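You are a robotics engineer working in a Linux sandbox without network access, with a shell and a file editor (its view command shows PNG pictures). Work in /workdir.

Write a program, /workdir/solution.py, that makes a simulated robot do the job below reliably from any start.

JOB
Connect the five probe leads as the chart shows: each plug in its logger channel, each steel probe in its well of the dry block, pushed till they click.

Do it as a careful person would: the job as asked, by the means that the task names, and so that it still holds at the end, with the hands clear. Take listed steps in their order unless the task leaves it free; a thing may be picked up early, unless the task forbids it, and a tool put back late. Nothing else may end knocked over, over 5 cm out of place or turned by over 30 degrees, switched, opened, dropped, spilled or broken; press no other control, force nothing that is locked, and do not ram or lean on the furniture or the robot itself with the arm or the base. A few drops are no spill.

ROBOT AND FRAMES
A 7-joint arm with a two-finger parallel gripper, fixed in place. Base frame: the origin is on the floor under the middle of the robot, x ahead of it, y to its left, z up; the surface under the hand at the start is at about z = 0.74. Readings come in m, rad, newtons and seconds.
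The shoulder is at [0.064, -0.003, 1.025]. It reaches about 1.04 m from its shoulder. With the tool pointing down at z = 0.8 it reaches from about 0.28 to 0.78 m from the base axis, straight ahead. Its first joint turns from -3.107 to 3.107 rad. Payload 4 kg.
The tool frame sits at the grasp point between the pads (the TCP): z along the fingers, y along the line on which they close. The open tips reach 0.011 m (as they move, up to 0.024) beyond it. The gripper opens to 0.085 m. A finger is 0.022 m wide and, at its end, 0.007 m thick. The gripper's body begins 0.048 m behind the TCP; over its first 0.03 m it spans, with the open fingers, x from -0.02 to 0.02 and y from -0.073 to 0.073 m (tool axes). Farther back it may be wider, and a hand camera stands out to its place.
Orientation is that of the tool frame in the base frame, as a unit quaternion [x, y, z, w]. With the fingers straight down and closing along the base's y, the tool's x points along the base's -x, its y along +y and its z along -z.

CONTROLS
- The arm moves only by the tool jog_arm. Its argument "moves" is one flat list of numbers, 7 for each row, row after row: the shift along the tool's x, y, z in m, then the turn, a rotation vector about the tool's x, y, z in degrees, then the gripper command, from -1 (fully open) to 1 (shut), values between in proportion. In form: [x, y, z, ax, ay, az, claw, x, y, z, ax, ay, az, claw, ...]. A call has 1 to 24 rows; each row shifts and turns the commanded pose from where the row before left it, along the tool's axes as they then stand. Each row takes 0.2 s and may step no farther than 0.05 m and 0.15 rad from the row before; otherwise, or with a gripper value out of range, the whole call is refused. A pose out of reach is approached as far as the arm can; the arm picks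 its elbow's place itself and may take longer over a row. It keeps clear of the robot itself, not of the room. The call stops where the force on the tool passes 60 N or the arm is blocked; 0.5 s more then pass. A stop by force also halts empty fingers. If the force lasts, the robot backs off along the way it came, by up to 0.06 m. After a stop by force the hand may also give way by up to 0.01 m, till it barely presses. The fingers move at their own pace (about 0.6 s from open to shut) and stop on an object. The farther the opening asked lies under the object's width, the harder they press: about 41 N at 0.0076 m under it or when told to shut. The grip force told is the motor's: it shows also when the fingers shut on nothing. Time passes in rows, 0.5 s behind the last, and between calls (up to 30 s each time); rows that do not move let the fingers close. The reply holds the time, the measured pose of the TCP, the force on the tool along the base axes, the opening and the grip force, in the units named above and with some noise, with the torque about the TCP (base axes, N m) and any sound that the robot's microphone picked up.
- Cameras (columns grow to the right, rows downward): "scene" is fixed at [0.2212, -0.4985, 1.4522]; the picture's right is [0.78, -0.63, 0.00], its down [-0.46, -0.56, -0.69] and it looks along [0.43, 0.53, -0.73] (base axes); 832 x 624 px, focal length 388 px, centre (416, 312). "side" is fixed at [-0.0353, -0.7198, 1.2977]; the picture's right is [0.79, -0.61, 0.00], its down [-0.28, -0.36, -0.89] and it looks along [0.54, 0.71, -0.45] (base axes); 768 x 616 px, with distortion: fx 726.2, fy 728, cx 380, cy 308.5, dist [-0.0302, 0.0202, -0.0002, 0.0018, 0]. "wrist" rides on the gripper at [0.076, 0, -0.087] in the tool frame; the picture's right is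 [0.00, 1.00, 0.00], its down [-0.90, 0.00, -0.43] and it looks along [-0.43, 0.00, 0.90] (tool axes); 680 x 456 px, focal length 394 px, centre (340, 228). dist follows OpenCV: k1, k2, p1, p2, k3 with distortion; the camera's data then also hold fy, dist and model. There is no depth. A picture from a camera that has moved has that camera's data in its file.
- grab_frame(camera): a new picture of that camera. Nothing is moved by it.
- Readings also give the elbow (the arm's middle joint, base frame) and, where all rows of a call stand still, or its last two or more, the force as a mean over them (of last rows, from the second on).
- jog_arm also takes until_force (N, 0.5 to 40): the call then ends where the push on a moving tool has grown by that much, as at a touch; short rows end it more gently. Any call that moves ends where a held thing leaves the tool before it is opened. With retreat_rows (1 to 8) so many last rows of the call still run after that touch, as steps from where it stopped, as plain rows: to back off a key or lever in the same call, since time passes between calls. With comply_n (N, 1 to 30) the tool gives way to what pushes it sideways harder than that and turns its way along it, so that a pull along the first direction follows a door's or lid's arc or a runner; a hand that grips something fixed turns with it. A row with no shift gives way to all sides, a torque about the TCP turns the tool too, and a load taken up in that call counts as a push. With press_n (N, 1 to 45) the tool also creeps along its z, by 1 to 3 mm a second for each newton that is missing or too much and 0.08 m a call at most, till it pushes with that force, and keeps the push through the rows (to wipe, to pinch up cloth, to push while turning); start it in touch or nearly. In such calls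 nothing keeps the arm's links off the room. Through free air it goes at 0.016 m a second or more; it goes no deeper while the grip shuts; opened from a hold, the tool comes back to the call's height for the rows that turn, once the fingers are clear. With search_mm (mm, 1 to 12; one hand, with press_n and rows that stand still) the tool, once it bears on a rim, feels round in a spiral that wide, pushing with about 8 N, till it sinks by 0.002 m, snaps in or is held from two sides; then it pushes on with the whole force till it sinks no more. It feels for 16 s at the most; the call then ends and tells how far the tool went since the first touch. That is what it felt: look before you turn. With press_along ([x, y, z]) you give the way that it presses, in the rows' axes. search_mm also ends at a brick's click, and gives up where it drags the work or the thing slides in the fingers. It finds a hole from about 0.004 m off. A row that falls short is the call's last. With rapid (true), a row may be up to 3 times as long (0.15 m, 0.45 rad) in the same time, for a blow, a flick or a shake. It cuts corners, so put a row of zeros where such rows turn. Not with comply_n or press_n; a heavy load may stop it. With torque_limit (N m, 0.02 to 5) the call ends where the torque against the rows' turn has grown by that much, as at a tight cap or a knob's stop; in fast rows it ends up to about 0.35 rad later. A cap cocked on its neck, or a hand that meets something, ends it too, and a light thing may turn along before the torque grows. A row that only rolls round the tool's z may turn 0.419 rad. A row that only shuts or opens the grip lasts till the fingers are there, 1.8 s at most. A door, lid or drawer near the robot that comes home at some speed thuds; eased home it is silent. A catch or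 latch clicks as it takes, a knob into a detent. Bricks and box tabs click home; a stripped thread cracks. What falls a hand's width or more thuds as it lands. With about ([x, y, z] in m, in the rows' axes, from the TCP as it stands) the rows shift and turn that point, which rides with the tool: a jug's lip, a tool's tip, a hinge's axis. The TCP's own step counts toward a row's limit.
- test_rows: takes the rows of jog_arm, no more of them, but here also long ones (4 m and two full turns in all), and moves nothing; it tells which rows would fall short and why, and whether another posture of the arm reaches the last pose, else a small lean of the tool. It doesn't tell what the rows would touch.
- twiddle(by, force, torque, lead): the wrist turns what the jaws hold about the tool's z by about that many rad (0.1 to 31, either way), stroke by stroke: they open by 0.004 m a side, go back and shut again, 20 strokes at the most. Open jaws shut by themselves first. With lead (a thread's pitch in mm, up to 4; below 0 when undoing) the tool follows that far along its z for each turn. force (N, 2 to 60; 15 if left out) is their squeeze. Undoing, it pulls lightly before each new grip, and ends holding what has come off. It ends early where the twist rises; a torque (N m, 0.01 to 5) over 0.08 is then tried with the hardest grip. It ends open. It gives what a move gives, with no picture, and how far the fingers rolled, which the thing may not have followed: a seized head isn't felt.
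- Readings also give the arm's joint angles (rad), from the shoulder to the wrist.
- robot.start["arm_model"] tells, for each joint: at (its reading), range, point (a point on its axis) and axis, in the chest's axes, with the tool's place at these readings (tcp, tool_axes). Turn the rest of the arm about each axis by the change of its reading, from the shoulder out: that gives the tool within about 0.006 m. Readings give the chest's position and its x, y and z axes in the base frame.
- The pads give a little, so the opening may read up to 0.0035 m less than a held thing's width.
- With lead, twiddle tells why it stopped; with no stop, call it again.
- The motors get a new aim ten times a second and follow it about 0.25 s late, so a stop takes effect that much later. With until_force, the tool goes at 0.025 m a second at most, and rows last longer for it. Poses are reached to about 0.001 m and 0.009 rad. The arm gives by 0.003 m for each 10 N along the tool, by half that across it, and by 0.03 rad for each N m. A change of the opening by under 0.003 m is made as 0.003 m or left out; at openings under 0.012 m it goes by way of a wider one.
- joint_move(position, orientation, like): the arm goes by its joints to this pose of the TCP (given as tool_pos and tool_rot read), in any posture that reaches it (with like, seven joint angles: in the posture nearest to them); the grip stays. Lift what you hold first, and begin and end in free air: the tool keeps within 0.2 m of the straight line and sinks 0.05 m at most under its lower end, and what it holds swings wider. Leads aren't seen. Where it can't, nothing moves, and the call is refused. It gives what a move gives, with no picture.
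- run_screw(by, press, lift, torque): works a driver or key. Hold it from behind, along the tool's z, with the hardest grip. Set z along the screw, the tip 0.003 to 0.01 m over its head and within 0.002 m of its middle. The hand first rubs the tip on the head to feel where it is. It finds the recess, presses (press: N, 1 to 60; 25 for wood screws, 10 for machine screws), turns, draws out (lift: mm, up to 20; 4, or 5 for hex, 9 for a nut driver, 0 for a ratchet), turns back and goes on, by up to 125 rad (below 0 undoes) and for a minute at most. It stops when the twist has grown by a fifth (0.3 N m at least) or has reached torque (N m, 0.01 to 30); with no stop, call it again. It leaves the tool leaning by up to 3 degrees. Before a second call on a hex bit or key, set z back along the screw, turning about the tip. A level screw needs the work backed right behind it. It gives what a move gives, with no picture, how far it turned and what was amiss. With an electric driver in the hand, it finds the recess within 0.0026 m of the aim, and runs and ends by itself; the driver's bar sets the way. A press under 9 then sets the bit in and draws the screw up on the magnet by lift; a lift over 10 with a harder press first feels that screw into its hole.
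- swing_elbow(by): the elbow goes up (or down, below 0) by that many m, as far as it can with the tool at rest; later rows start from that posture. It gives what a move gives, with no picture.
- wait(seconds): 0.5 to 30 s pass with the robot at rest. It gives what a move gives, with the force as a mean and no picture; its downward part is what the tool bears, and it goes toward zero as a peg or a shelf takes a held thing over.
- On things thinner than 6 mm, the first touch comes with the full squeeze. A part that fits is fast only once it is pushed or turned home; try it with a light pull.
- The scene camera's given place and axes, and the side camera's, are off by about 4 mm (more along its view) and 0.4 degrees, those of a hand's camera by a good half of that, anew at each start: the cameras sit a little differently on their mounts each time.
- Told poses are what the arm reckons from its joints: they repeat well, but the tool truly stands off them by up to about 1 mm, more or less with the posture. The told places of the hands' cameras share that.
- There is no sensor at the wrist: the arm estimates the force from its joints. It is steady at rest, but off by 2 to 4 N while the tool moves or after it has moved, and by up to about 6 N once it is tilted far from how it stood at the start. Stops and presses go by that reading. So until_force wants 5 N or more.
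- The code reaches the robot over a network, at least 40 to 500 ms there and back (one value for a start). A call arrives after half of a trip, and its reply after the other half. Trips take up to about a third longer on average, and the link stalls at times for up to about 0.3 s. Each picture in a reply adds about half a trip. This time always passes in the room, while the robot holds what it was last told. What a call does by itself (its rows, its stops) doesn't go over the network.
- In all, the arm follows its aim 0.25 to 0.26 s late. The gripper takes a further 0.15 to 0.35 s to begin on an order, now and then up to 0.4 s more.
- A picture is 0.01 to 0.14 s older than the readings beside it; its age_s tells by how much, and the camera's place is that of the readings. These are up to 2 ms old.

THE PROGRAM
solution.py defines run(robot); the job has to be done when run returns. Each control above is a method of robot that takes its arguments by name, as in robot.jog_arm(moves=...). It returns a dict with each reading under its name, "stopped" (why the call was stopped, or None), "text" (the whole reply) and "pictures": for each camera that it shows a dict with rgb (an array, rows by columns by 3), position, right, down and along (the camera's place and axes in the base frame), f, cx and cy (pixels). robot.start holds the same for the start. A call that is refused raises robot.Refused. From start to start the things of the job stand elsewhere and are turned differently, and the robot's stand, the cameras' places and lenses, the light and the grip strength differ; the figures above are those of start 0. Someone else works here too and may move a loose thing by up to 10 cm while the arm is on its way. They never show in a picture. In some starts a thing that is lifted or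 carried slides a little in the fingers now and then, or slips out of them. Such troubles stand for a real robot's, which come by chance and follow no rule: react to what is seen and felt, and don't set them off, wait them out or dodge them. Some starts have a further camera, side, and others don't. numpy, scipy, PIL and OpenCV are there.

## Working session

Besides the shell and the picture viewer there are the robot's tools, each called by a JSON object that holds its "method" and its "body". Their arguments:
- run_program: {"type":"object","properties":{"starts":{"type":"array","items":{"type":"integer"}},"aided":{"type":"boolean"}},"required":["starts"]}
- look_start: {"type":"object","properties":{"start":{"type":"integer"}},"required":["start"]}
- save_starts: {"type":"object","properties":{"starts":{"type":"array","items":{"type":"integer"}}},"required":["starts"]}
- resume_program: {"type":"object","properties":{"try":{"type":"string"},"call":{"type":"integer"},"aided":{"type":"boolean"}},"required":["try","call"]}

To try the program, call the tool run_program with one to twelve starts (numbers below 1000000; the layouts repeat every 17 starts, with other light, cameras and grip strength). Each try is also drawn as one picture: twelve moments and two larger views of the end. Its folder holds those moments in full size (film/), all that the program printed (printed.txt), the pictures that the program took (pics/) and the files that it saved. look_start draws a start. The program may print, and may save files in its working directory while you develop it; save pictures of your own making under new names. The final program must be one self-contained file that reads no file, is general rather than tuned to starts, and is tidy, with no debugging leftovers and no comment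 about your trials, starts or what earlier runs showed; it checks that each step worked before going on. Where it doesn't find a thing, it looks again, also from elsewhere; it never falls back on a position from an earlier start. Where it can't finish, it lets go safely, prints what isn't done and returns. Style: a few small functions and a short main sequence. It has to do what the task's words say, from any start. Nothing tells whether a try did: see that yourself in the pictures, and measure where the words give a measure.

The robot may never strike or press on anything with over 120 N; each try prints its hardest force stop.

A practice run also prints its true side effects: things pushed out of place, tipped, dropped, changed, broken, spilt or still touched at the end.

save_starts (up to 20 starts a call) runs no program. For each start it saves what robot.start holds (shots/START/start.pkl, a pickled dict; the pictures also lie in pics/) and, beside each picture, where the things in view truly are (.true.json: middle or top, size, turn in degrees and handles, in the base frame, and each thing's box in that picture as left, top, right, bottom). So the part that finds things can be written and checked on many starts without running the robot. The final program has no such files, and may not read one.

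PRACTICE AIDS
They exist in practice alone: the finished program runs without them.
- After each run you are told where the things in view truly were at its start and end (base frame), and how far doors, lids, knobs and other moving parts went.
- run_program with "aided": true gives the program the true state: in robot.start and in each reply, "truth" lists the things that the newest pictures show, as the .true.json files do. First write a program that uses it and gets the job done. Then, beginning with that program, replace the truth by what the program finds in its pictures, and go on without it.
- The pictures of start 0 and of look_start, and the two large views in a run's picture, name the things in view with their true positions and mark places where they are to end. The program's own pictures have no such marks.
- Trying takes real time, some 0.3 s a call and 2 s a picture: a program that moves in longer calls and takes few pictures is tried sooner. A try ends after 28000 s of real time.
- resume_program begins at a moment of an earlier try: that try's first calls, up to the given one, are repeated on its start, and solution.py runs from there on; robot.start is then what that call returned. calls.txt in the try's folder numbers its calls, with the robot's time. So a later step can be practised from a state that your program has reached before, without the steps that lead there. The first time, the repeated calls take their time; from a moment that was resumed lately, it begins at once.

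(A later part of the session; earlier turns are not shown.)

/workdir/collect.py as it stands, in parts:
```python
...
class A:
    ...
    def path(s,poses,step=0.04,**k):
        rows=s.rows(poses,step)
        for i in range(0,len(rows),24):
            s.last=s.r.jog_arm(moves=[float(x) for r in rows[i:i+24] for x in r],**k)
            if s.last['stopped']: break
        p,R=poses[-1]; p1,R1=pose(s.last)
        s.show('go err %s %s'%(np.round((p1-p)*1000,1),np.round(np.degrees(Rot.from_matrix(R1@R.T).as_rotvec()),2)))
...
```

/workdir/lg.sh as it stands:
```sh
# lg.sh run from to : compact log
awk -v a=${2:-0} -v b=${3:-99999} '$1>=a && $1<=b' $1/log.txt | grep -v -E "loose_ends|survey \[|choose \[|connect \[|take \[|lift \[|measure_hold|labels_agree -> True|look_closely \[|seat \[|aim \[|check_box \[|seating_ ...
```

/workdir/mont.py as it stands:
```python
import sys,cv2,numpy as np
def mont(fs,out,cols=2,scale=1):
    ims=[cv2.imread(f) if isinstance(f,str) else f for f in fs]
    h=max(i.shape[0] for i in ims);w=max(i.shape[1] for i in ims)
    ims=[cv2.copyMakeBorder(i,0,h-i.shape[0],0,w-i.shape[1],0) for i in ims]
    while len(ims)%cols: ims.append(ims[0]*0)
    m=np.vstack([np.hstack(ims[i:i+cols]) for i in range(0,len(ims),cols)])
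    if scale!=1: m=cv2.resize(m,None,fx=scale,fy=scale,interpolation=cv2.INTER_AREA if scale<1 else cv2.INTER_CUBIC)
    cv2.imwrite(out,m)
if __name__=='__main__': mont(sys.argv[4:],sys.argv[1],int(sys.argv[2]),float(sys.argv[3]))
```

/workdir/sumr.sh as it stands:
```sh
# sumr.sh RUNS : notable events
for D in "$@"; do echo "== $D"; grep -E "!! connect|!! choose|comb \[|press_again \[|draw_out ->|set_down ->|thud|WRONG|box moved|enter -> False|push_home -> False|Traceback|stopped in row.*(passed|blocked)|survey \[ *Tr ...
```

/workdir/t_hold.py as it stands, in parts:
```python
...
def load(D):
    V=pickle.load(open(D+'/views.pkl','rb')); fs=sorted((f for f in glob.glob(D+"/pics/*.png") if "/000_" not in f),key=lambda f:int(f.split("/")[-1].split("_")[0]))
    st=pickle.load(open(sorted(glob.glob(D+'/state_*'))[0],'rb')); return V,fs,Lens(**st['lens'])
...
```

```bash
cd /workdir && for s in 17 21 24; do echo == $s; grep -E "WELL|plain|twist|pull|rest" runs/026_start$s/log.txt | sed -E 's/ +/ /g; s/ M \[[^]]*\]//; s/roll [-0-9.]* //' | cut -d' ' -f4- | cut -c1-90 | paste - - ; done
```

```text
== 17
WELL probe [-28.4 -0.2 0.2] F [-2.2 -0.6 -0.4] 0.0144 	twist7 [-22. -0.1 0.2] F [-6. -2.4 -1.2] 0.0144 
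twist7 [-19.1 0.3 -0.1] F [-6.6 -2.5 -2.5] 0.0144 	twist7 [-15.9 -0.2 -0.2] F [-7.3 -3. -1.8] 0.0144 
twist7 [-15. -0. -0.4] F [-6.5 -2.1 -2.1] 0.0144 	twist8.5 [-14.1 0.1 -0.3] F [-8.3 -2.2 -1.9] 0.0144 
twist10.0 [-13.2 -0.3 -0.5] F [-7.2 -2.7 -0.9] 0.0144 	twist11.5 [-12. -0.1 -0.6] F [-13.8 -1.8 0.3] 0.0144 
twist11.5 [-10.2 -0. -0.5] F [-10.8 -1.9 -0.1] 0.0144 	twist11.5 [-8.1 -0.1 -0.5] F [-9.6 -2.9 -4.1] 0.0144 
twist11.5 [-6.3 -0.2 -0.8] F [-10.2 -3. -3.1] 0.0144 	twist11.5 [-4.2 -0.4 -0.9] F [-11.6 -3.5 -1.1] 0.0144 
twist11.5 [-2.1 -0.2 -0.9] F [-12.6 -2.6 -2. ] 0.0144 	twist11.5 [-0.1 -0.3 -0.8] F [-11.2 -3.1 -2.1] 0.0144 
twist11.5 [ 2.1 -0.3 -0.7] F [-10.8 -3.9 -4.3] 0.0144 	twist11.5 [ 4.1 -0.2 -0.4] F [-9.8 -2.2 -1.5] 0.0144 snap 
twist11.5 [ 4.3 -0.4 -0.5] F [-11. -6.1 -2.8] 0.0144 	twist11.5 [ 4.3 -0.2 -0.6] F [-11.8 -3.8 -3.4] 0.0144 
rest [ 4. -0.4 -1.4] F [-0. 2.5 -0.6] 0.0144 	pull [ 4. -0.6 -1.4] F [ 2.9 1.8 -1.7] 0.0144 
pull [ 4. -0.5 -1.4] F [ 5.9 1.7 -0.2] 0.0144 	pull [ 3.9 -0.1 -1.4] F [ 8.7 1.1 -2. ] 0.0144 
pull [ 4. -0.2 -1.2] F [11.7 0.8 -2.8] 0.0144 	pull [ 3.8 -0.3 -1.4] F [14.8 0.5 -2.4] 0.0144 
pull [ 1.8 -0.4 -1.3] F [15.3 -0.1 -1.5] 0.0144 	pull [-0.5 -0.2 -1.3] F [13.1 0. -0.5] 0.0144 
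pull [-2.3 -0.2 -1.4] F [13.8 -0.2 -0.8] 0.0144 	pull [-3.7 -0.4 -1.5] F [13.5 1.2 2.1] 0.0144 
pull [-6.1 -0.4 -0.9] F [14.1 -0.3 0.5] 0.0144 	WELL probe [-28.9 -0.2 -0.4] F [-1.7 -0.5 0.4] 0.0144 
plain [-24.7 0. -0.6] F [-1.6 -2. -1. ] 0.0144 	plain [-23. -0.3 -0.3] F [-5.8 -1.3 0.9] 0.0144 
plain [-21.5 -0.2 -0.5] F [-10.4 -1.6 2.1] 0.0144 	plain [-16.2 -0.5 -0.6] F [-8.2 -1.5 -0.4] 0.0144 
plain [-15.4 -0.2 -0.9] F [-13.2 -1.6 1.3] 0.0144 	plain [-14.1 -0.4 -0.8] F [-17.8 -0.5 2.6] 0.0144 
plain [-10. -0.5 -1.2] F [-16.7 -1. -0.8] 0.0144 	plain [-5.3 -0.4 -1.7] F [-16.5 -0.4 -0.5] 0.0144 
plain [-1.7 -0.4 -1.6] F [-16.7 -1. 0.6] 0.0144 	plain [ 2.3 -0.5 -1.7] F [-16.7 -1.4 1.2] 0.0144 snap 
rest [ 2. -0.7 -2. ] F [-2.9 2.6 -2.4] 0.0144 	pull [ 2. -0.8 -2.1] F [-0.1 2.7 -0.8] 0.0144 
pull [ 1.9 -0.6 -2.1] F [ 3.2 2.2 -1.9] 0.0144 	pull [ 2. -0.4 -1.8] F [ 6.4 1.2 -3.9] 0.0144 
pull [ 1.9 -0.7 -1.9] F [ 9.8 0.8 -1.6] 0.0144 	pull [ 1.9 -0.3 -1.8] F [12.9 0.3 -1.7] 0.0144 
pull [ 0.7 -0.6 -1.6] F [14. 0.5 -1.3] 0.0144 	pull [-1. -0.7 -1.7] F [13.7 0.9 -0.2] 0.0144 
pull [-2.2 -0.3 -1.5] F [14.2 -0. -0.6] 0.0144 	pull [-4.8 -0.2 -1.4] F [14.5 0.6 0.2] 0.0144 
pull [-6.9 -0.7 -0.9] F [15.1 -0.8 1. ] 0.0144 	
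== 21
WELL probe [-29.3 -0.4 -0.5] F [-0.1 0.1 -1.6] 0.0144 	twist7 [-16.5 -0.5 -0.3] F [-3.1 -0.7 0.2] 0.0144 
twist7 [-12.8 -0.2 -0.3] F [-8.4 -0.7 1.6] 0.0144 	twist7 [-10.6 -0.2 -0.1] F [-4.9 0. 0.1] 0.0144 
twist7 [-8.5 -0.3 -0.2] F [-5.3 -0. 0.2] 0.0144 	twist7 [-6.2 -0.1 -0.7] F [-5.6 -0.3 0.9] 0.0144 
twist7 [-4. -0.2 -0.3] F [-7.4 0.7 1.3] 0.0144 	twist7 [-1.6 -0.3 -0.3] F [-6.4 0.6 0.8] 0.0144 
twist7 [ 0.4 -0.2 -0.4] F [-6.8 -0.7 0.4] 0.0144 	twist7 [ 2.3 -0.4 -0.5] F [-6.5 -1.1 -0.9] 0.0144 snap 
twist7 [ 2.4 -0.4 -0.5] F [-6.9 -0.8 -0.8] 0.0144 	twist7 [ 2.4 -0.2 -0.6] F [-6.5 -0.6 -1.3] 0.0144 
rest [ 2.2 -0.5 -0.9] F [-0.7 -0.3 -1.4] 0.0144 	pull [ 2.3 -0.3 -1.1] F [ 3.3 0.3 -1.8] 0.0144 
pull [ 2.3 -0.4 -1. ] F [ 6.8 -0.6 -0.4] 0.0144 	pull [ 2.1 -0.5 -1.1] F [10.1 -0.1 -1.4] 0.0144 
pull [ 0. -0.6 -1. ] F [11.7 1.9 -1.2] 0.0144 	pull [-2.7 -0. -1. ] F [ 9.7 1.4 -1.4] 0.0144 
pull [-3.8 -0. -1. ] F [11.4 -0.3 -0.5] 0.0144 	pull [-6.4 -0.4 -0.7] F [ 9.8 -1.2 1.6] 0.0144 
WELL probe [-28.9 0.8 -0.3] F [-1.3 -1.7 -1.6] 0.0144 	plain [-24.3 -0.2 -0.2] F [-1.3 -2. 0.5] 0.0144 
plain [-22.3 0.1 0.5] F [-3.2 -3.7 -1.3] 0.0144 	plain [-18. 0.1 0.2] F [-5.1 -1.4 -2.6] 0.0144 
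plain [-15.5 0. 0.1] F [-7.4 -2.2 -1.2] 0.0144 	plain [-14.1 0.2 0.5] F [-11.3 -2.2 0.4] 0.0144 
plain [-9.9 -0.3 0.1] F [-9.6 -2.8 -0.8] 0.0144 	plain [-5.6 0.2 -0.2] F [-9.3 -1.6 -2.2] 0.0144 
plain [-2.2 -0.1 -0.1] F [-9.9 -2.2 -1.5] 0.0144 	plain [ 1.7 -0.2 0.1] F [-11.3 -3. -0.4] 0.0144 snap 
rest [ 1.4 -0.7 -0.3] F [-1.7 1.4 -2.5] 0.0144 	pull [ 1.4 -0.4 -0.4] F [ 1.6 2.2 -2.2] 0.0144 
pull [ 1.5 -0.2 -0.2] F [ 5.6 1.3 -2.7] 0.0144 	pull [ 1.2 -0.4 -0.4] F [ 8.2 1.5 -2.3] 0.0144 
pull [ 0. -0.3 -0.3] F [8.6 2.2 0.1] 0.0144 	pull [-1.5 0.2 -0.1] F [ 9.3 0.1 -1.7] 0.0144 
pull [-3.5 0.2 -0.4] F [10.8 0.1 -1.6] 0.0144 	pull [-5.7 -0.3 -0.4] F [10.5 -0.1 1.7] 0.0144 
pull [-8. -0.2 -0.1] F [10.2 -0.9 -0.9] 0.0144 	
== 24
WELL probe [-29.1 -0.3 -0.1] F [-1.4 -1.2 0.1] 0.0144 	twist7 [-23.3 -0.6 -0.9] F [-6.4 -1.3 1.8] 0.0144 
twist7 [-21.7 -0.6 -1. ] F [-6.6 -0.9 -0.4] 0.0144 	twist7 [-19.9 -0.6 -0.6] F [-7.5 -0.4 0.6] 0.0144 
twist7 [-18.1 -0.3 -0.8] F [-5.7 -1.6 -0.8] 0.0144 	twist7 [-16.6 -0.8 -0.6] F [-5.8 -2.7 -0.9] 0.0144 
twist7 [-15.6 -0.2 -0.2] F [-5.6 -1.9 1.8] 0.0144 	twist7 [-14.8 -0.4 -0.1] F [-6.6 -2.3 -0.5] 0.0144 
twist8.5 [-13.8 -0.5 -0.4] F [-8.9 -1.7 1.3] 0.0144 	twist10.0 [-13. -0.7 -0.6] F [-10. -2. 3.1] 0.0144 
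twist11.5 [-12.1 -0.7 -0.6] F [-12.2 -2.3 1.9] 0.0144 	twist13.0 [-10.6 -0.7 -0.8] F [-11.4 -2.6 2.1] 0.0144 
twist13.0 [-9. -0.7 -0.5] F [-12.4 -2.5 1.2] 0.0144 	twist13.0 [-7.4 -0.6 -0.6] F [-12.8 -2.6 1.6] 0.0144 
twist13.0 [-6. -0.7 -0.6] F [-12.3 -2.2 0.9] 0.0144 	twist13.0 [-4.5 -0.7 -0.8] F [-10.4 -2.8 0.2] 0.0144 
twist13.0 [-3. -0.8 -0.6] F [-12.1 -0.8 1.4] 0.0144 	twist13.0 [-1.6 -0.4 -0.5] F [-11.8 -2.7 0.9] 0.0144 
twist13.0 [ 0.4 -0.6 -0.9] F [-12.9 -2.5 1.3] 0.0144 	twist13.0 [ 1.7 -0.8 -0.8] F [-12.4 -2.1 0.2] 0.0144 
twist13.0 [ 3.3 -0.6 -0.8] F [-10.2 -2.4 1.6] 0.0144 	twist13.0 [ 6.5 -0.9 -0.3] F [-11.3 -0.7 1.8] 0.0144 snap 
twist13.0 [ 7.3 -0.7 -0.5] F [-12.4 -1.9 0.1] 0.0144 	rest [ 7. -0.8 -0.9] F [-2. 0.9 -0.2] 0.0144 
pull [ 6.8 -0.8 -0.9] F [ 2.6 0.9 -1.4] 0.0144 	pull [ 6.8 -0.9 -0.8] F [ 6.4 0.8 -3.3] 0.0144 
pull [ 6.9 -0.9 -0.6] F [ 9.6 0.4 -2.8] 0.0144 	pull [ 6.8 -0.9 -0.8] F [13.1 0.2 -3. ] 0.0144 
pull [ 6.7 -1.1 -0.6] F [14.7 0.7 -1.1] 0.0144 	pull [ 6.6 -1.1 -0.8] F [17.9 0.2 -1.5] 0.0144 
pull [ 4.9 -1.2 -0.6] F [16.7 0.8 -0.2] 0.0144 	pull [ 3. -0.9 -0.5] F [16.8 0.4 -0.6] 0.0144 
pull [ 1.1 -0.7 -0.3] F [16.6 0.4 -0.7] 0.0144 	pull [-0.7 -0.9 -0.4] F [17.4 -0. -1.2] 0.0144 
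pull [-2.8 -0.7 -0.3] F [15.5 -0.2 0.6] 0.0144 	pull [-4.5 -1.1 -0.4] F [17. -0.5 0.2] 0.0144 
pull [-7.1 -1.1 -0.2] F [15.4 -0.2 0.5] 0.0144 	WELL probe [-28.9 -0.3 -0.5] F [-1.7 -0.9 0.6] 0.0144 
plain [-24.9 0.2 -0.2] F [-2.4 -0.8 0.7] 0.0144 	plain [-22.3 -0.2 -0.4] F [-4.4 -0.5 1.4] 0.0144 
plain [-20.6 -0.2 -0.7] F [-8.7 -0.8 3.2] 0.0144 	plain [-17. -0.6 -1. ] F [-8.3 -1.6 0.1] 0.0144 
plain [-14.7 -0.3 -0.9] F [-11.4 -2.2 0.3] 0.0144 	plain [-13.4 -0.4 -1.3] F [-16.4 -2.2 2.1] 0.0144 
plain [-12.1 -0.1 -1.4] F [-20.2 -0.5 2.4] 0.0144 	plain [-8.4 -0.3 -2. ] F [-19.9 -1.6 1. ] 0.0144 
plain [-4.6 -0.2 -2. ] F [-20.5 -1.6 0.7] 0.0144 	plain [-0.6 -0.5 -1.7] F [-20.1 -1.8 1. ] 0.0144 
plain [ 2.9 -0.5 -2. ] F [-20.8 -1.9 -1. ] 0.0144 snap 	rest [ 3.1 -0.6 -1.9] F [-2.6 1.9 -7.1] 0.0144 
pull [ 3.1 -0.6 -1.8] F [-1.4 1.3 -2.1] 0.0144 	pull [ 3.1 -0.7 -1.7] F [ 3.2 1.5 -3.6] 0.0144 
pull [ 3.1 -0.5 -1.7] F [ 6.2 1.2 -1.7] 0.0144 	pull [ 3.2 -0.5 -1.5] F [10.2 0.8 -2.4] 0.0144 
pull [ 3.1 -0.5 -1.7] F [13.5 0.5 -2.8] 0.0144 	pull [ 3. -0.7 -1.5] F [14.6 1.6 -1.5] 0.0144 
pull [ 2.8 -0.6 -1.6] F [17.7 0.5 -2.9] 0.0144 	pull [ 0.3 -0.5 -1.6] F [16.2 0. 0.9] 0.0144 
pull [-0.4 -0.4 -1.5] F [17.9 -0.1 -0.2] 0.0144 	pull [-2.4 -0.5 -1.5] F [18.4 -0.1 0. ] 0.0144 
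pull [-3.5 -0.7 -1.5] F [21.6 0. -3.7] 0.0144 	pull [-7.1 -0.6 -1.4] F [16.3 0.7 2.3] 0.0144 
```

```bash
cd /workdir; W=100 bash lg.sh runs/024_start22 582 596;  W=100 bash lg.sh runs/024_start22 663 674; grep -B12 -A3 "out of reach" runs/024_start21/log.txt | sed -E 's/ +/ /g' | cut -c1-250 | head -40;  grep -B8 -A3 "out of reach" runs/024_start24/log.txt | sed -E 's/ +/ /g' | cut -c1-250 | head -30; grep -l "out of reach" runs/024*/log.txt
```

```text
 583 870.2 view 112 P([0.4222 0.0257 0.8009] y-0.06 t0.14 r0.00) q3,7 -0.34 2.381
 583 870.2 TRUE plug tip true-est [ 0.4 0. -3.3] pitch true 0.0 est 5.4 dyaw -0.5
 583 870.2 line_up -> P([0.449 0.025 0.7983] y-0.06 t0.10 r0.00)
 583 870.2 enter [ P([0.449 0.025 0.7983] y-0.06 t0.10 r0.00) 0.0100]
 584 871.6 . [-16.1 -0.2 0.5] F [-2.7 -0.2 0.8] M [-0.14 -0.33 0.16] op 0.0145 {'until_force': 9} []
 585 872.4 . [-14.6 -0.8 -0.5] F [-2.5 -0.2 1. ] M [-0.24 -0.39 0.17] op 0.0145 {} []
 586 873.1 . [-15.3 0.2 0.6] F [-1.6 -0.8 1.1] M [-0.07 -0.2 0.1 ] op 0.0145 {} []
 587 873.9 . [-14.6 0.2 -0.8] F [-0.7 0.3 0.6] M [-0.29 -0.33 0.22] op 0.0145 {} []
 588 875.5 . [-8.3 -0.4 0.2] F [-5.1 0.2 0.7] M [-0.25 -0.11 0.03] op 0.0145 {'until_force': 6} []
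 588 875.5 enter -> True
 589 876.5 . [-8.4 -0.5 0. ] F [-10.4 0.8 1.6] M [-0.16 0.04 0.18] op 0.0145 {} []
 590 877.5 . [-8.3 -0.2 0. ] F [-17.7 1.1 5.1] M [-0.15 0.15 0.14] op 0.0145 {} []
 591 878.5 . [-3.4 -0.8 0. ] F [-18. 0.6 2.2] M [-0.26 -0.04 0.1 ] op 0.0145 {} []
 592 879.4 . [ 0. -1. 1.1] F [-19.6 -0.8 1.4] M [-0.25 -0.17 0.07] op 0.0145 {} []
 593 880.4 . [ 8.2 -1.3 0.7] F [-11.9 -1.8 -0.5] M [-0.1 -0.18 -0.04] op 0.0145 {} []
 594 881.4 . [ 8.2 -1.3 0.6] F [-7.4 -2. -2.4] M [ 0.01 -0.32 0.01] op 0.0145 {} []
 595 882.4 . [ 8.3 -1.3 0.8] F [-7.5 -0.9 0.3] M [-0.06 -0.26 0.15] op 0.0145 {} []
 595 882.4 push_home -> False
 595 882.4 draw_out [ P([0.449 0.025 0.7983] y-0.06 t0.10 r0.00) 0.0100]
 596 883.4 . [ 7.9 -1.1 1.6] F [-2.8 -0.9 -1. ] M [-0.19 -0.2 0.09] op 0.0145 {} []
 663 1004.5 . [-15.1 -0.2 -0.8] F [-1.9 0.3 0.7] M [-0.24 -0.36 0.2 ] op 0.0145 {} []
 664 1005.3 . [-15.2 -0.2 0.2] F [-1.6 0.3 0.1] M [-0.3 -0.3 0.11] op 0.0145 {} []
 665 1007.4 . [-7.8 -0.4 0. ] F [-1.5 1.1 -0.1] M [-0.37 -0.08 0.14] op 0.0145 {'until_force': 6} ["
 665 1007.4 enter -> True
 666 1008.4 . [-7.7 -0.3 -0.4] F [-9.1 1.7 1.8] M [-0.28 -0.16 0.06] op 0.0145 {} []
 667 1009.4 . [-7.5 -0.4 -0.3] F [-14.7 1.7 2.8] M [-0.39 -0.02 0.03] op 0.0145 {} []
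 668 1010.4 . [-2.8 -1.3 0.3] F [-13.1 -0.9 0.6] M [-0.45 -0.23 0.07] op 0.0145 {} []
 669 1011.3 . [ 1. -1.7 0.9] F [-14.7 0.4 3.2] M [-0.5 -0.16 0.04] op 0.0145 {} []
 670 1012.3 . [ 4.8 -1.7 1.6] F [-13.4 -0.6 1.7] M [-0.29 -0.1 -0.02] op 0.0145 {} []
 671 1013.3 . [ 8.5 -2.2 1.9] F [-14. -1. 1.9] M [-0.36 -0.09 0.16] op 0.0145 {} []
 672 1014.3 . [ 8.3 -2.2 2.2] F [-5.4 -0.3 -0.7] M [-0.31 -0.15 0.39] op 0.0145 {} []
 673 1015.3 . [ 8.3 -2.6 3.8] F [-2.9 1.3 0.1] M [-0.4 -0.25 0.17] op 0.0145 {} []
 673 1015.3 push_home -> False
 673 1015.3 draw_out [ P([0.4653 0.0241 0.7973] y0.03 t0.07 r-0.30) 0.0100]
 674 1016.2 . [ 6.7 -1.6 3.8] F [-0.1 0.4 0. ] M [-0.21 -0.08 0.03] op 0.0145 {} []
 366 603.6 view 80 P([ 0.3435 -0.3759 1.0512] y-6.78 t-0.00 r-0.00) q3,7 -1.524 -0.264
 368 605.5 view 81 P([ 0.5215 -0.4156 1.0499] y-6.61 t-0.00 r0.00) q3,7 -1.311 0.087
 368 605.5 loose_ends -> [E(green [0.4708 0.4033] y3.35 q1929) E(green [0.4788 0.3645] y3.38 q1902)]
 368 605.5 OPT green [(8.1, 0, 1929), (3.1, 1, 1902)]
 368 605.5 loose_ends -> [E(blue [ 0.5252 -0.4805] y3.10 q1817) E(blue [ 0.5276 -0.4411] y3.10 q1475)]
 368 605.5 OPT blue [(0.0, 1, 1816), (0.0, 1, 1475)]
 368 605.5 loose_ends -> [E(white [0.3309 0.3087] y3.59 q1825) E(white [0.3429 0.2732] y3.60 q1727)]
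 368 605.5 OPT white [(0.0, 1, 1825), (0.0, 1, 1727)]
 368 605.5 choose -> [G(E(blue [ 0.5276 -0.4411] y3.10 q1475) P([ 0.5353 -0.4414 0.7663] y-3.18 t0.14 r0.00) direct=True c0.04) [ 0.5252 -0.4805 0.747 ]]
 368 605.5 connect [ G(E(blue [ 0.5276 -0.4411] y3.10 q1475) P([ 0.5353 -0.4414 0.7663] y-3.18 t0.14 r0.00) direct=True c0.04) [ 0.5252 -0.4805 0.747 ]]
 368 605.5 take [ G(E(blue [ 0.5276 -0.4411] y3.10 q1475) P([ 0.5353 -0.4414 0.7663] y-3.18 t0.14 r0.00) direct=True c0.04)]
 369 609.8 look_closely [ G(E(blue [ 0.5276 -0.4411] y3.10 q1475) P([ 0.5353 -0.4414 0.7663] y-3.18 t0.14 r0.00) direct=True c0.04)]
 371 617.6 . jog_arm [0.5338, -0.4366, 1.049] [-0.1, -0.5, -0.3] ['out of reach, approached as far as the arm can: row 9 (row 9: joint 6, 7 at its end (1 is at the shoulder); short by 0.001 m and 0.052 rad)']
 371 617.6 . SWIVEL [-0.897, 1.138, -1.787, 0.398, -1.52, -2.037, 3.06] [0.5338, -0.4366, 1.049]
 372 618.7 . swing_elbow [0.5326, -0.437, 1.0489] [0.2, 0.2, 0.0] ['out of reach, approached as far as the arm can: row 1']
 373 619.5 . jog_arm [0.5321, -0.436, 1.0492] [-0.8, -0.2, -0.2] ['out of reach, approached as far as the arm can: row 1 (row 1: joint 6, 7 at its end (1 is at the shoulder); short by 0.002 m and 0.07 rad)']
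 374 620.6 . swing_elbow [0.5321, -0.4361, 1.049] [-0.3, 0.3, -0.4] ['out of reach, approached as far as the arm can: row 1']
 374 620.6 !! look_closely the arm did not get through (out of reach)
 374 620.6 !! take the arm did not get through (out of reach)
 374 620.6 !! connect the arm did not get through (out of reach)
 375 621.4 check_box [ plug]
 376 625.8 . SWIVEL [-0.644, 0.546, -1.192, 1.686, -2.611, -1.281, -0.131] [0.4604, 0.0513, 0.9898]
 377 625.8 view 82 P([0.4604 0.0513 0.9898] y-5.75 t-0.00 r-0.00) q3,7 -1.192 -0.131
--
 404 678.5 view 87 P([0.3704 0.2502 1.0496] y-5.18 t-0.00 r-0.00) q3,7 -1.323 -0.094
 406 680.3 view 88 P([0.5485 0.278 1.0496] y-5.35 t0.00 r0.00) q3,7 -1.068 0.016
 406 680.3 loose_ends -> [E(green [0.4706 0.4029] y3.34 q2012) E(green [0.4785 0.3642] y3.36 q1813)]
 406 680.3 OPT green [(7.9, 0, 2011), (2.6, 1, 1812)]
 406 680.3 loose_ends -> [E(blue [ 0.5254 -0.4805] y3.11 q1919) E(blue [ 0.5273 -0.4406] y3.09 q1437)]
 406 680.3 OPT blue [(0.0, 1, 1919), (0.0, 1, 1436)]
 406 680.3 loose_ends -> [E(white [0.3428 0.2731] y3.59 q1758) E(white [0.3305 0.3081] y3.59 q1678)]
 406 680.3 OPT white [(0.0, 1, 1758), (0.0, 1, 1678)]
 406 680.3 choose -> [G(E(blue [ 0.5273 -0.4406] y3.09 q1437) P([ 0.535 -0.4411 0.7663] y-3.20 t0.14 r0.00) direct=True c0.02) [ 0.5254 -0.4805 0.747 ]]
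 406 680.3 connect [ G(E(blue [ 0.5273 -0.4406] y3.09 q1437) P([ 0.535 -0.4411 0.7663] y-3.20 t0.14 r0.00) direct=True c0.02) [ 0.5254 -0.4805 0.747 ]]
 406 680.3 take [ G(E(blue [ 0.5273 -0.4406] y3.09 q1437) P([ 0.535 -0.4411 0.7663] y-3.20 t0.14 r0.00) direct=True c0.02)]
 407 684.8 look_closely [ G(E(blue [ 0.5273 -0.4406] y3.09 q1437) P([ 0.535 -0.4411 0.7663] y-3.20 t0.14 r0.00) direct=True c0.02)]
 408 690.6 . jog_arm [0.5968, -0.3414, 1.048] [0.1, 1.5, -0.8] ['out of reach, approached as far as the arm can: row 19 (row 19: joint 6, 7 at its end (1 is at the shoulder); short by 0.038 m and 0.105 rad)']
 408 690.6 . SWIVEL [-0.726, 1.133, -1.751, 0.408, -1.571, -2.051, 3.067] [0.5968, -0.3414, 1.048]
 409 691.5 . swing_elbow [0.5969, -0.3413, 1.0484] [0.1, 1.5, -0.7] ['out of reach, approached as far as the arm can: row 1']
 410 692.2 . jog_arm [0.5944, -0.3451, 1.0484] [1.2, -0.2, -1.1] ['out of reach, approached as far as the arm can: row 1 (row 1: joint 6, 7 at its end (1 is at the shoulder); short by 0.025 m and 0.07 rad)']
 509 938.8 look_closely [ G(E(green [0.1379 0.5443] y1.46 q1489) P([0.137 0.5366 0.7663] y-4.82 t0.14 r0.00) direct=True c0.40)]
 512 942.8 view 110 P([0.1366 0.5367 0.8765] y-4.82 t0.14 r0.01) q3,7 0.363 -2.848
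 512 942.8 look_closely -> G(E(green [0.1382 0.545 ] y1.46 q2616) P([0.1373 0.5373 0.7663] y-4.83 t0.14 r0.00) direct=True c0.53)
 518 954.1 take -> G(E(green [0.1382 0.545 ] y1.46 q2616) P([0.1368 0.5372 0.7668] y-4.83 t0.14 r0.01) direct=True c0.53)
 518 954.1 lift [ G(E(green [0.1382 0.545 ] y1.46 q2616) P([0.1368 0.5372 0.7668] y-4.83 t0.14 r0.01) direct=True c0.53)]
 519 955.5 TRUE probe tip true-est [-1.9 0.5 0.4] pitch true 0.0 est -0.1 dyaw -0.4
 519 955.5 lift -> H(green probe [-0.0198 -0. 0.0229] t0.144)
 519 955.5 carry_tethered [ [0.2709 0.3833 0.782 ] P([0.4433 0.1737 0.9171] y-5.57 t0.14 r0.00)]
 520 958.7 . jog_arm [0.128, 0.4506, 1.0122] [-1.3, 1.1, 2.6] ["out of reach, approached as far as the arm can: row 12 (row 12: the arm would meet the robot's body; short by 0.028 m and 0.0 rad)"]
 521 959.8 . swing_elbow [0.1281, 0.451, 1.0121] [-1.3, 1.1, 2.6] ['out of reach, approached as far as the arm can: row 1']
 522 962.0 . jog_arm [0.1277, 0.4504, 1.0115] [-1.0, 0.4, 1.8] ["out of reach, approached as far as the arm can: row 7 (row 7: the arm would meet the robot's body; short by 0.029 m and 0.0 rad)"]
 523 963.1 . swing_elbow [0.1277, 0.4508, 1.0114] [-1.0, 0.3, 1.9] ['out of reach, approached as far as the arm can: row 1']
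 523 963.1 !! carry_tethered the arm did not get through (out of reach)
 523 963.1 set_down [ G(E(green [0.1382 0.545 ] y1.46 q2616) P([0.1368 0.5372 0.7668] y-4.83 t0.14 r0.01) direct=True c0.53) [0.2709 0.3833 0.782 ]]
 523 963.1 carry_tethered [ [0.2709 0.3833 0.782 ] P([0.1022 0.5098 0.9088] y-3.79 t0.14 r0.01)]
 527 978.9 set_down -> [0.1022 0.5098 0.74 ]
 527 978.9 !! connect the arm did not get through (out of reach)
 528 979.9 check_box [ plug]
 531 986.5 view 111 P([0.2703 0.3853 0.9911] y-4.81 t0.00 r-0.00) q3,7 0.318 -2.627
 531 986.5 seating_gap -> -0.0010
runs/024_start21/log.txt
runs/024_start24/log.txt
runs/024_start26/log.txt
```

```bash
cd /workdir && grep -B3 -A6 "out of reach" runs/024_start26/log.txt | sed -E 's/ +/ /g' | cut -c1-280 | head -30; grep -E "^ *5(1[89]|2[0-7]) " runs/024_start24/calls.txt | cut -c1-600; ls runs/024_start24 | head -20; ls runs/024_start24/film
```

```text
 400 854.5 TRUE probe tip true-est [-1. -0.2 0.6] pitch true 0.0 est 0.0 dyaw 0.2
 400 854.5 lift -> H(blue probe [-0.0196 0. 0.024 ] t0.139)
 400 854.5 carry_tethered [ [0.3452 0.4304 0.782 ] P([0.3987 0.2537 0.9179] y-5.65 t0.14 r0.00)]
 401 857.8 . jog_arm [0.1627, 0.4528, 1.011] [-1.0, -0.9, 0.0] ["out of reach, approached as far as the arm can: row 12 (row 12: the arm would meet the robot's body; short by 0.008 m and 0.0 rad)"]
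 402 859.0 . swing_elbow [0.1629, 0.4532, 1.0111] [-1.0, -0.8, 0.6] ['out of reach, approached as far as the arm can: row 1']
 403 865.4 seat [ H(blue probe [-0.0196 0. 0.024 ] t0.139)]
 404 865.4 scene 88 seat
 404 865.4 aim [ H(blue probe [-0.0196 0. 0.024 ] t0.139)]
 405 865.4 view 89 P([0.3986 0.2524 0.9177] y-5.65 t0.14 r-0.00) q3,7 0.775 -2.745
 405 865.4 labels_agree -> True
 405 865.4 aim -> [0.4373 0.3071 0.782 ]
518 954.1 s jog_arm
519 955.5 s jog_arm
520 958.7 s jog_arm
521 959.8 s swing_elbow
522 962.0 s jog_arm
523 963.1 s swing_elbow
524 969.6 s jog_arm
525 971.1 s jog_arm
526 977.5 s jog_arm
527 978.9 s jog_arm
calls.txt
film
film.png
lens3.pkl
log.txt
pics
printed.txt
solution.py
state_0041.pkl
state_0091.pkl
state_0147.pkl
state_0198.pkl
state_0216.pkl
state_0263.pkl
state_0305.pkl
state_0361.pkl
state_0412.pkl
state_0467.pkl
state_0508.pkl
state_0546.pkl
00_0s.png
01_60s.png
02_115s.png
03_156s.png
04_215s.png
05_303s.png
06_450s.png
07_612s.png
08_722s.png
09_807s.png
10_959s.png
11_1075s.png
```

View /workdir/runs/024_start24/film.png

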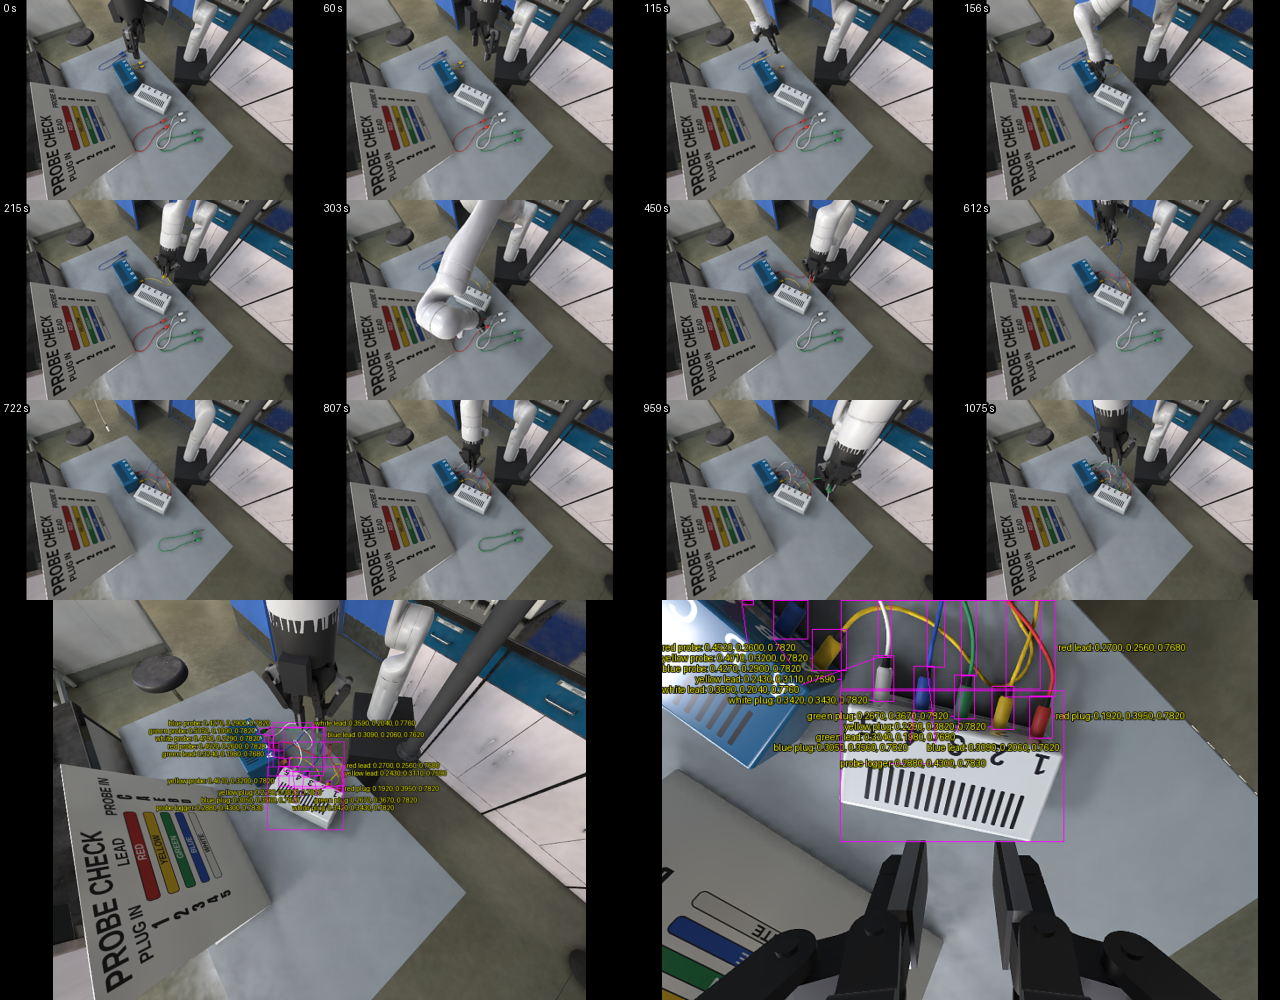

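```bash
cd /workdir && for s in 17 18 19 20 21 22 23 24 25 26 27 29; do python3 -c "
import json,os
j=json.load(open('runs/024_start$s/pics/000_scene.json')); f='runs/024_start$s/pics/000_side.json'
print($s,j['position'],os.path.exists(f) and json.load(open(f))['position'],json.load(open('runs/024_start$s/pics/000_wrist.json'))['f'])"; done; python3 -c "
import cv2
from mont import mont
mont([cv2.resize(cv2.imread(f),(832,624)) for f in ('runs/024_start24/pics/000_scene.png','runs/024_start24/film/10_959s.png','runs/024_start26/pics/000_scene.png','runs/024_start20/pics/000_scene.png')],'v/a.png',2,0.9)"
```

```text
17 [0.4002, -0.4991, 1.2934] [-0.0108, -0.7225, 1.3216] 393.8
18 [0.0507, 0.65, 1.4532] [0.3398, -0.54, 1.3039] 393.8
19 [0.0509, -0.6493, 1.2937] [-0.1077, -0.7919, 1.1456] 393.8
20 [0.2199, 0.6495, 1.4531] [0.4775, -0.6047, 1.2522] 393.8
21 [0.4, -0.4994, 1.4532] [0.1159, -0.8456, 1.326] 393.8
22 [0.0508, 0.6496, 1.4534] [0.0901, -0.8031, 1.1626] 393.8
23 [0.3998, -0.499, 1.4535] [0.953, -0.5104, 1.2414] 393.8
24 [0.2201, 0.6495, 1.2931] [-0.4863, 0.6861, 1.218] 393.8
25 [0.2206, -0.6491, 1.2936] [0.7238, -0.5801, 1.3238] 393.8
26 [0.3998, 0.6496, 1.4531] [0.4443, -0.5427, 1.0797] 393.8
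27 [0.0506, -0.4994, 1.4534] [-0.0981, -0.7354, 1.2773] 393.8
29 [0.2201, 0.6495, 1.4531] [0.675, -1.1831, 1.5191] 393.8
```

View /workdir/v/a.png

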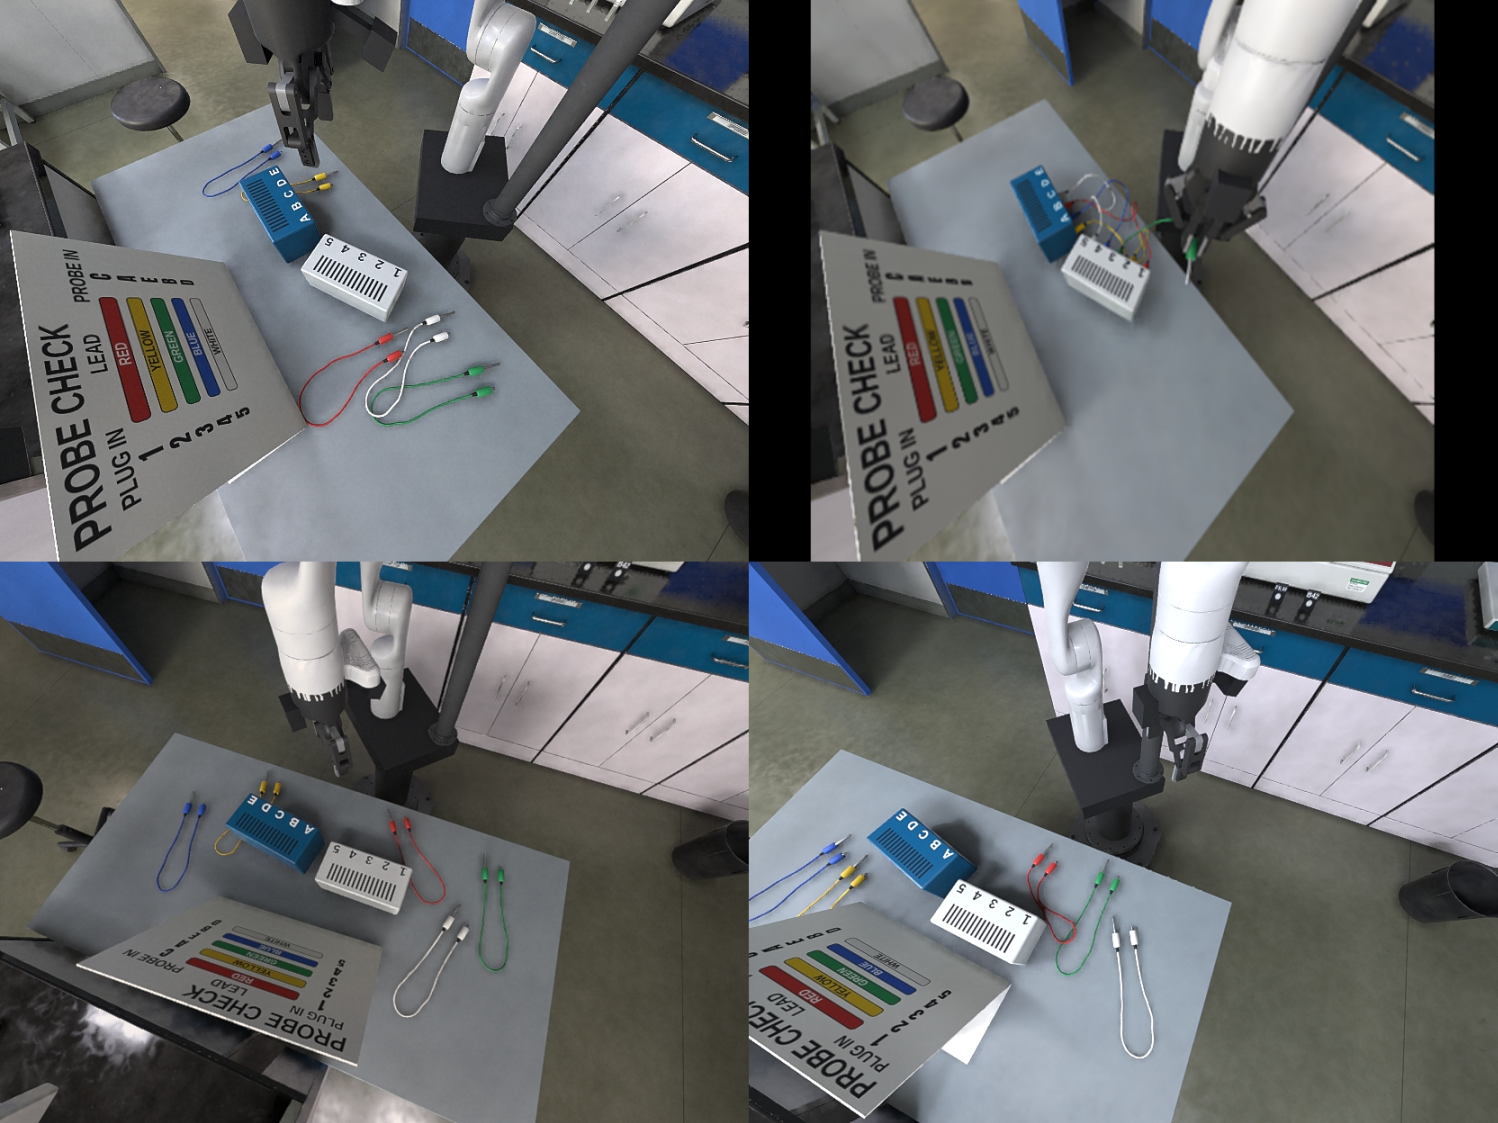

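```bash
cd /workdir && python3 - <<'E'
import json,numpy as np
def ray(s,u,v):
    j=json.load(open(f'runs/024_start{s}/pics/000_scene.json'))
    d=np.array(j['along'])+np.array(j['right'])*(u/0.9-j['cx'])/j['f']+np.array(j['down'])*(v/0.9-j['cy'])/j['f']
    return np.array(j['position']),d
for s,u,v in ((24,500,213),(26,443,737-561),(20,1148-749,775-561),(24,457,168),(26,385,708-561)):
    p,d=ray(s,u,v); print(s,(p+d*(0.745-p[2])/d[2]).round(3))
p,d=ray(24,648,5); 
for y in (0.15,0.2): print((p+d*(y-p[1])/d[1]).round(3))
E
python3 -c "
import cv2
from mont import mont
mont([cv2.resize(cv2.imread(f),(832,624)) for f in ('runs/024_start24/pics/000_side.png','runs/024_start26/pics/000_side.png','runs/024_start29/pics/000_side.png','runs/024_start23/pics/000_side.png')],'v/a.png',2,0.8)"
```

```text
24 [-0.053  0.176  0.745]
26 [-0.043  0.186  0.745]
20 [-0.041  0.19   0.745]
24 [0.064 0.029 0.745]
26 [0.069 0.009 0.745]
[-0.066  0.15   1.134]
[-0.037  0.2    1.15 ]
```

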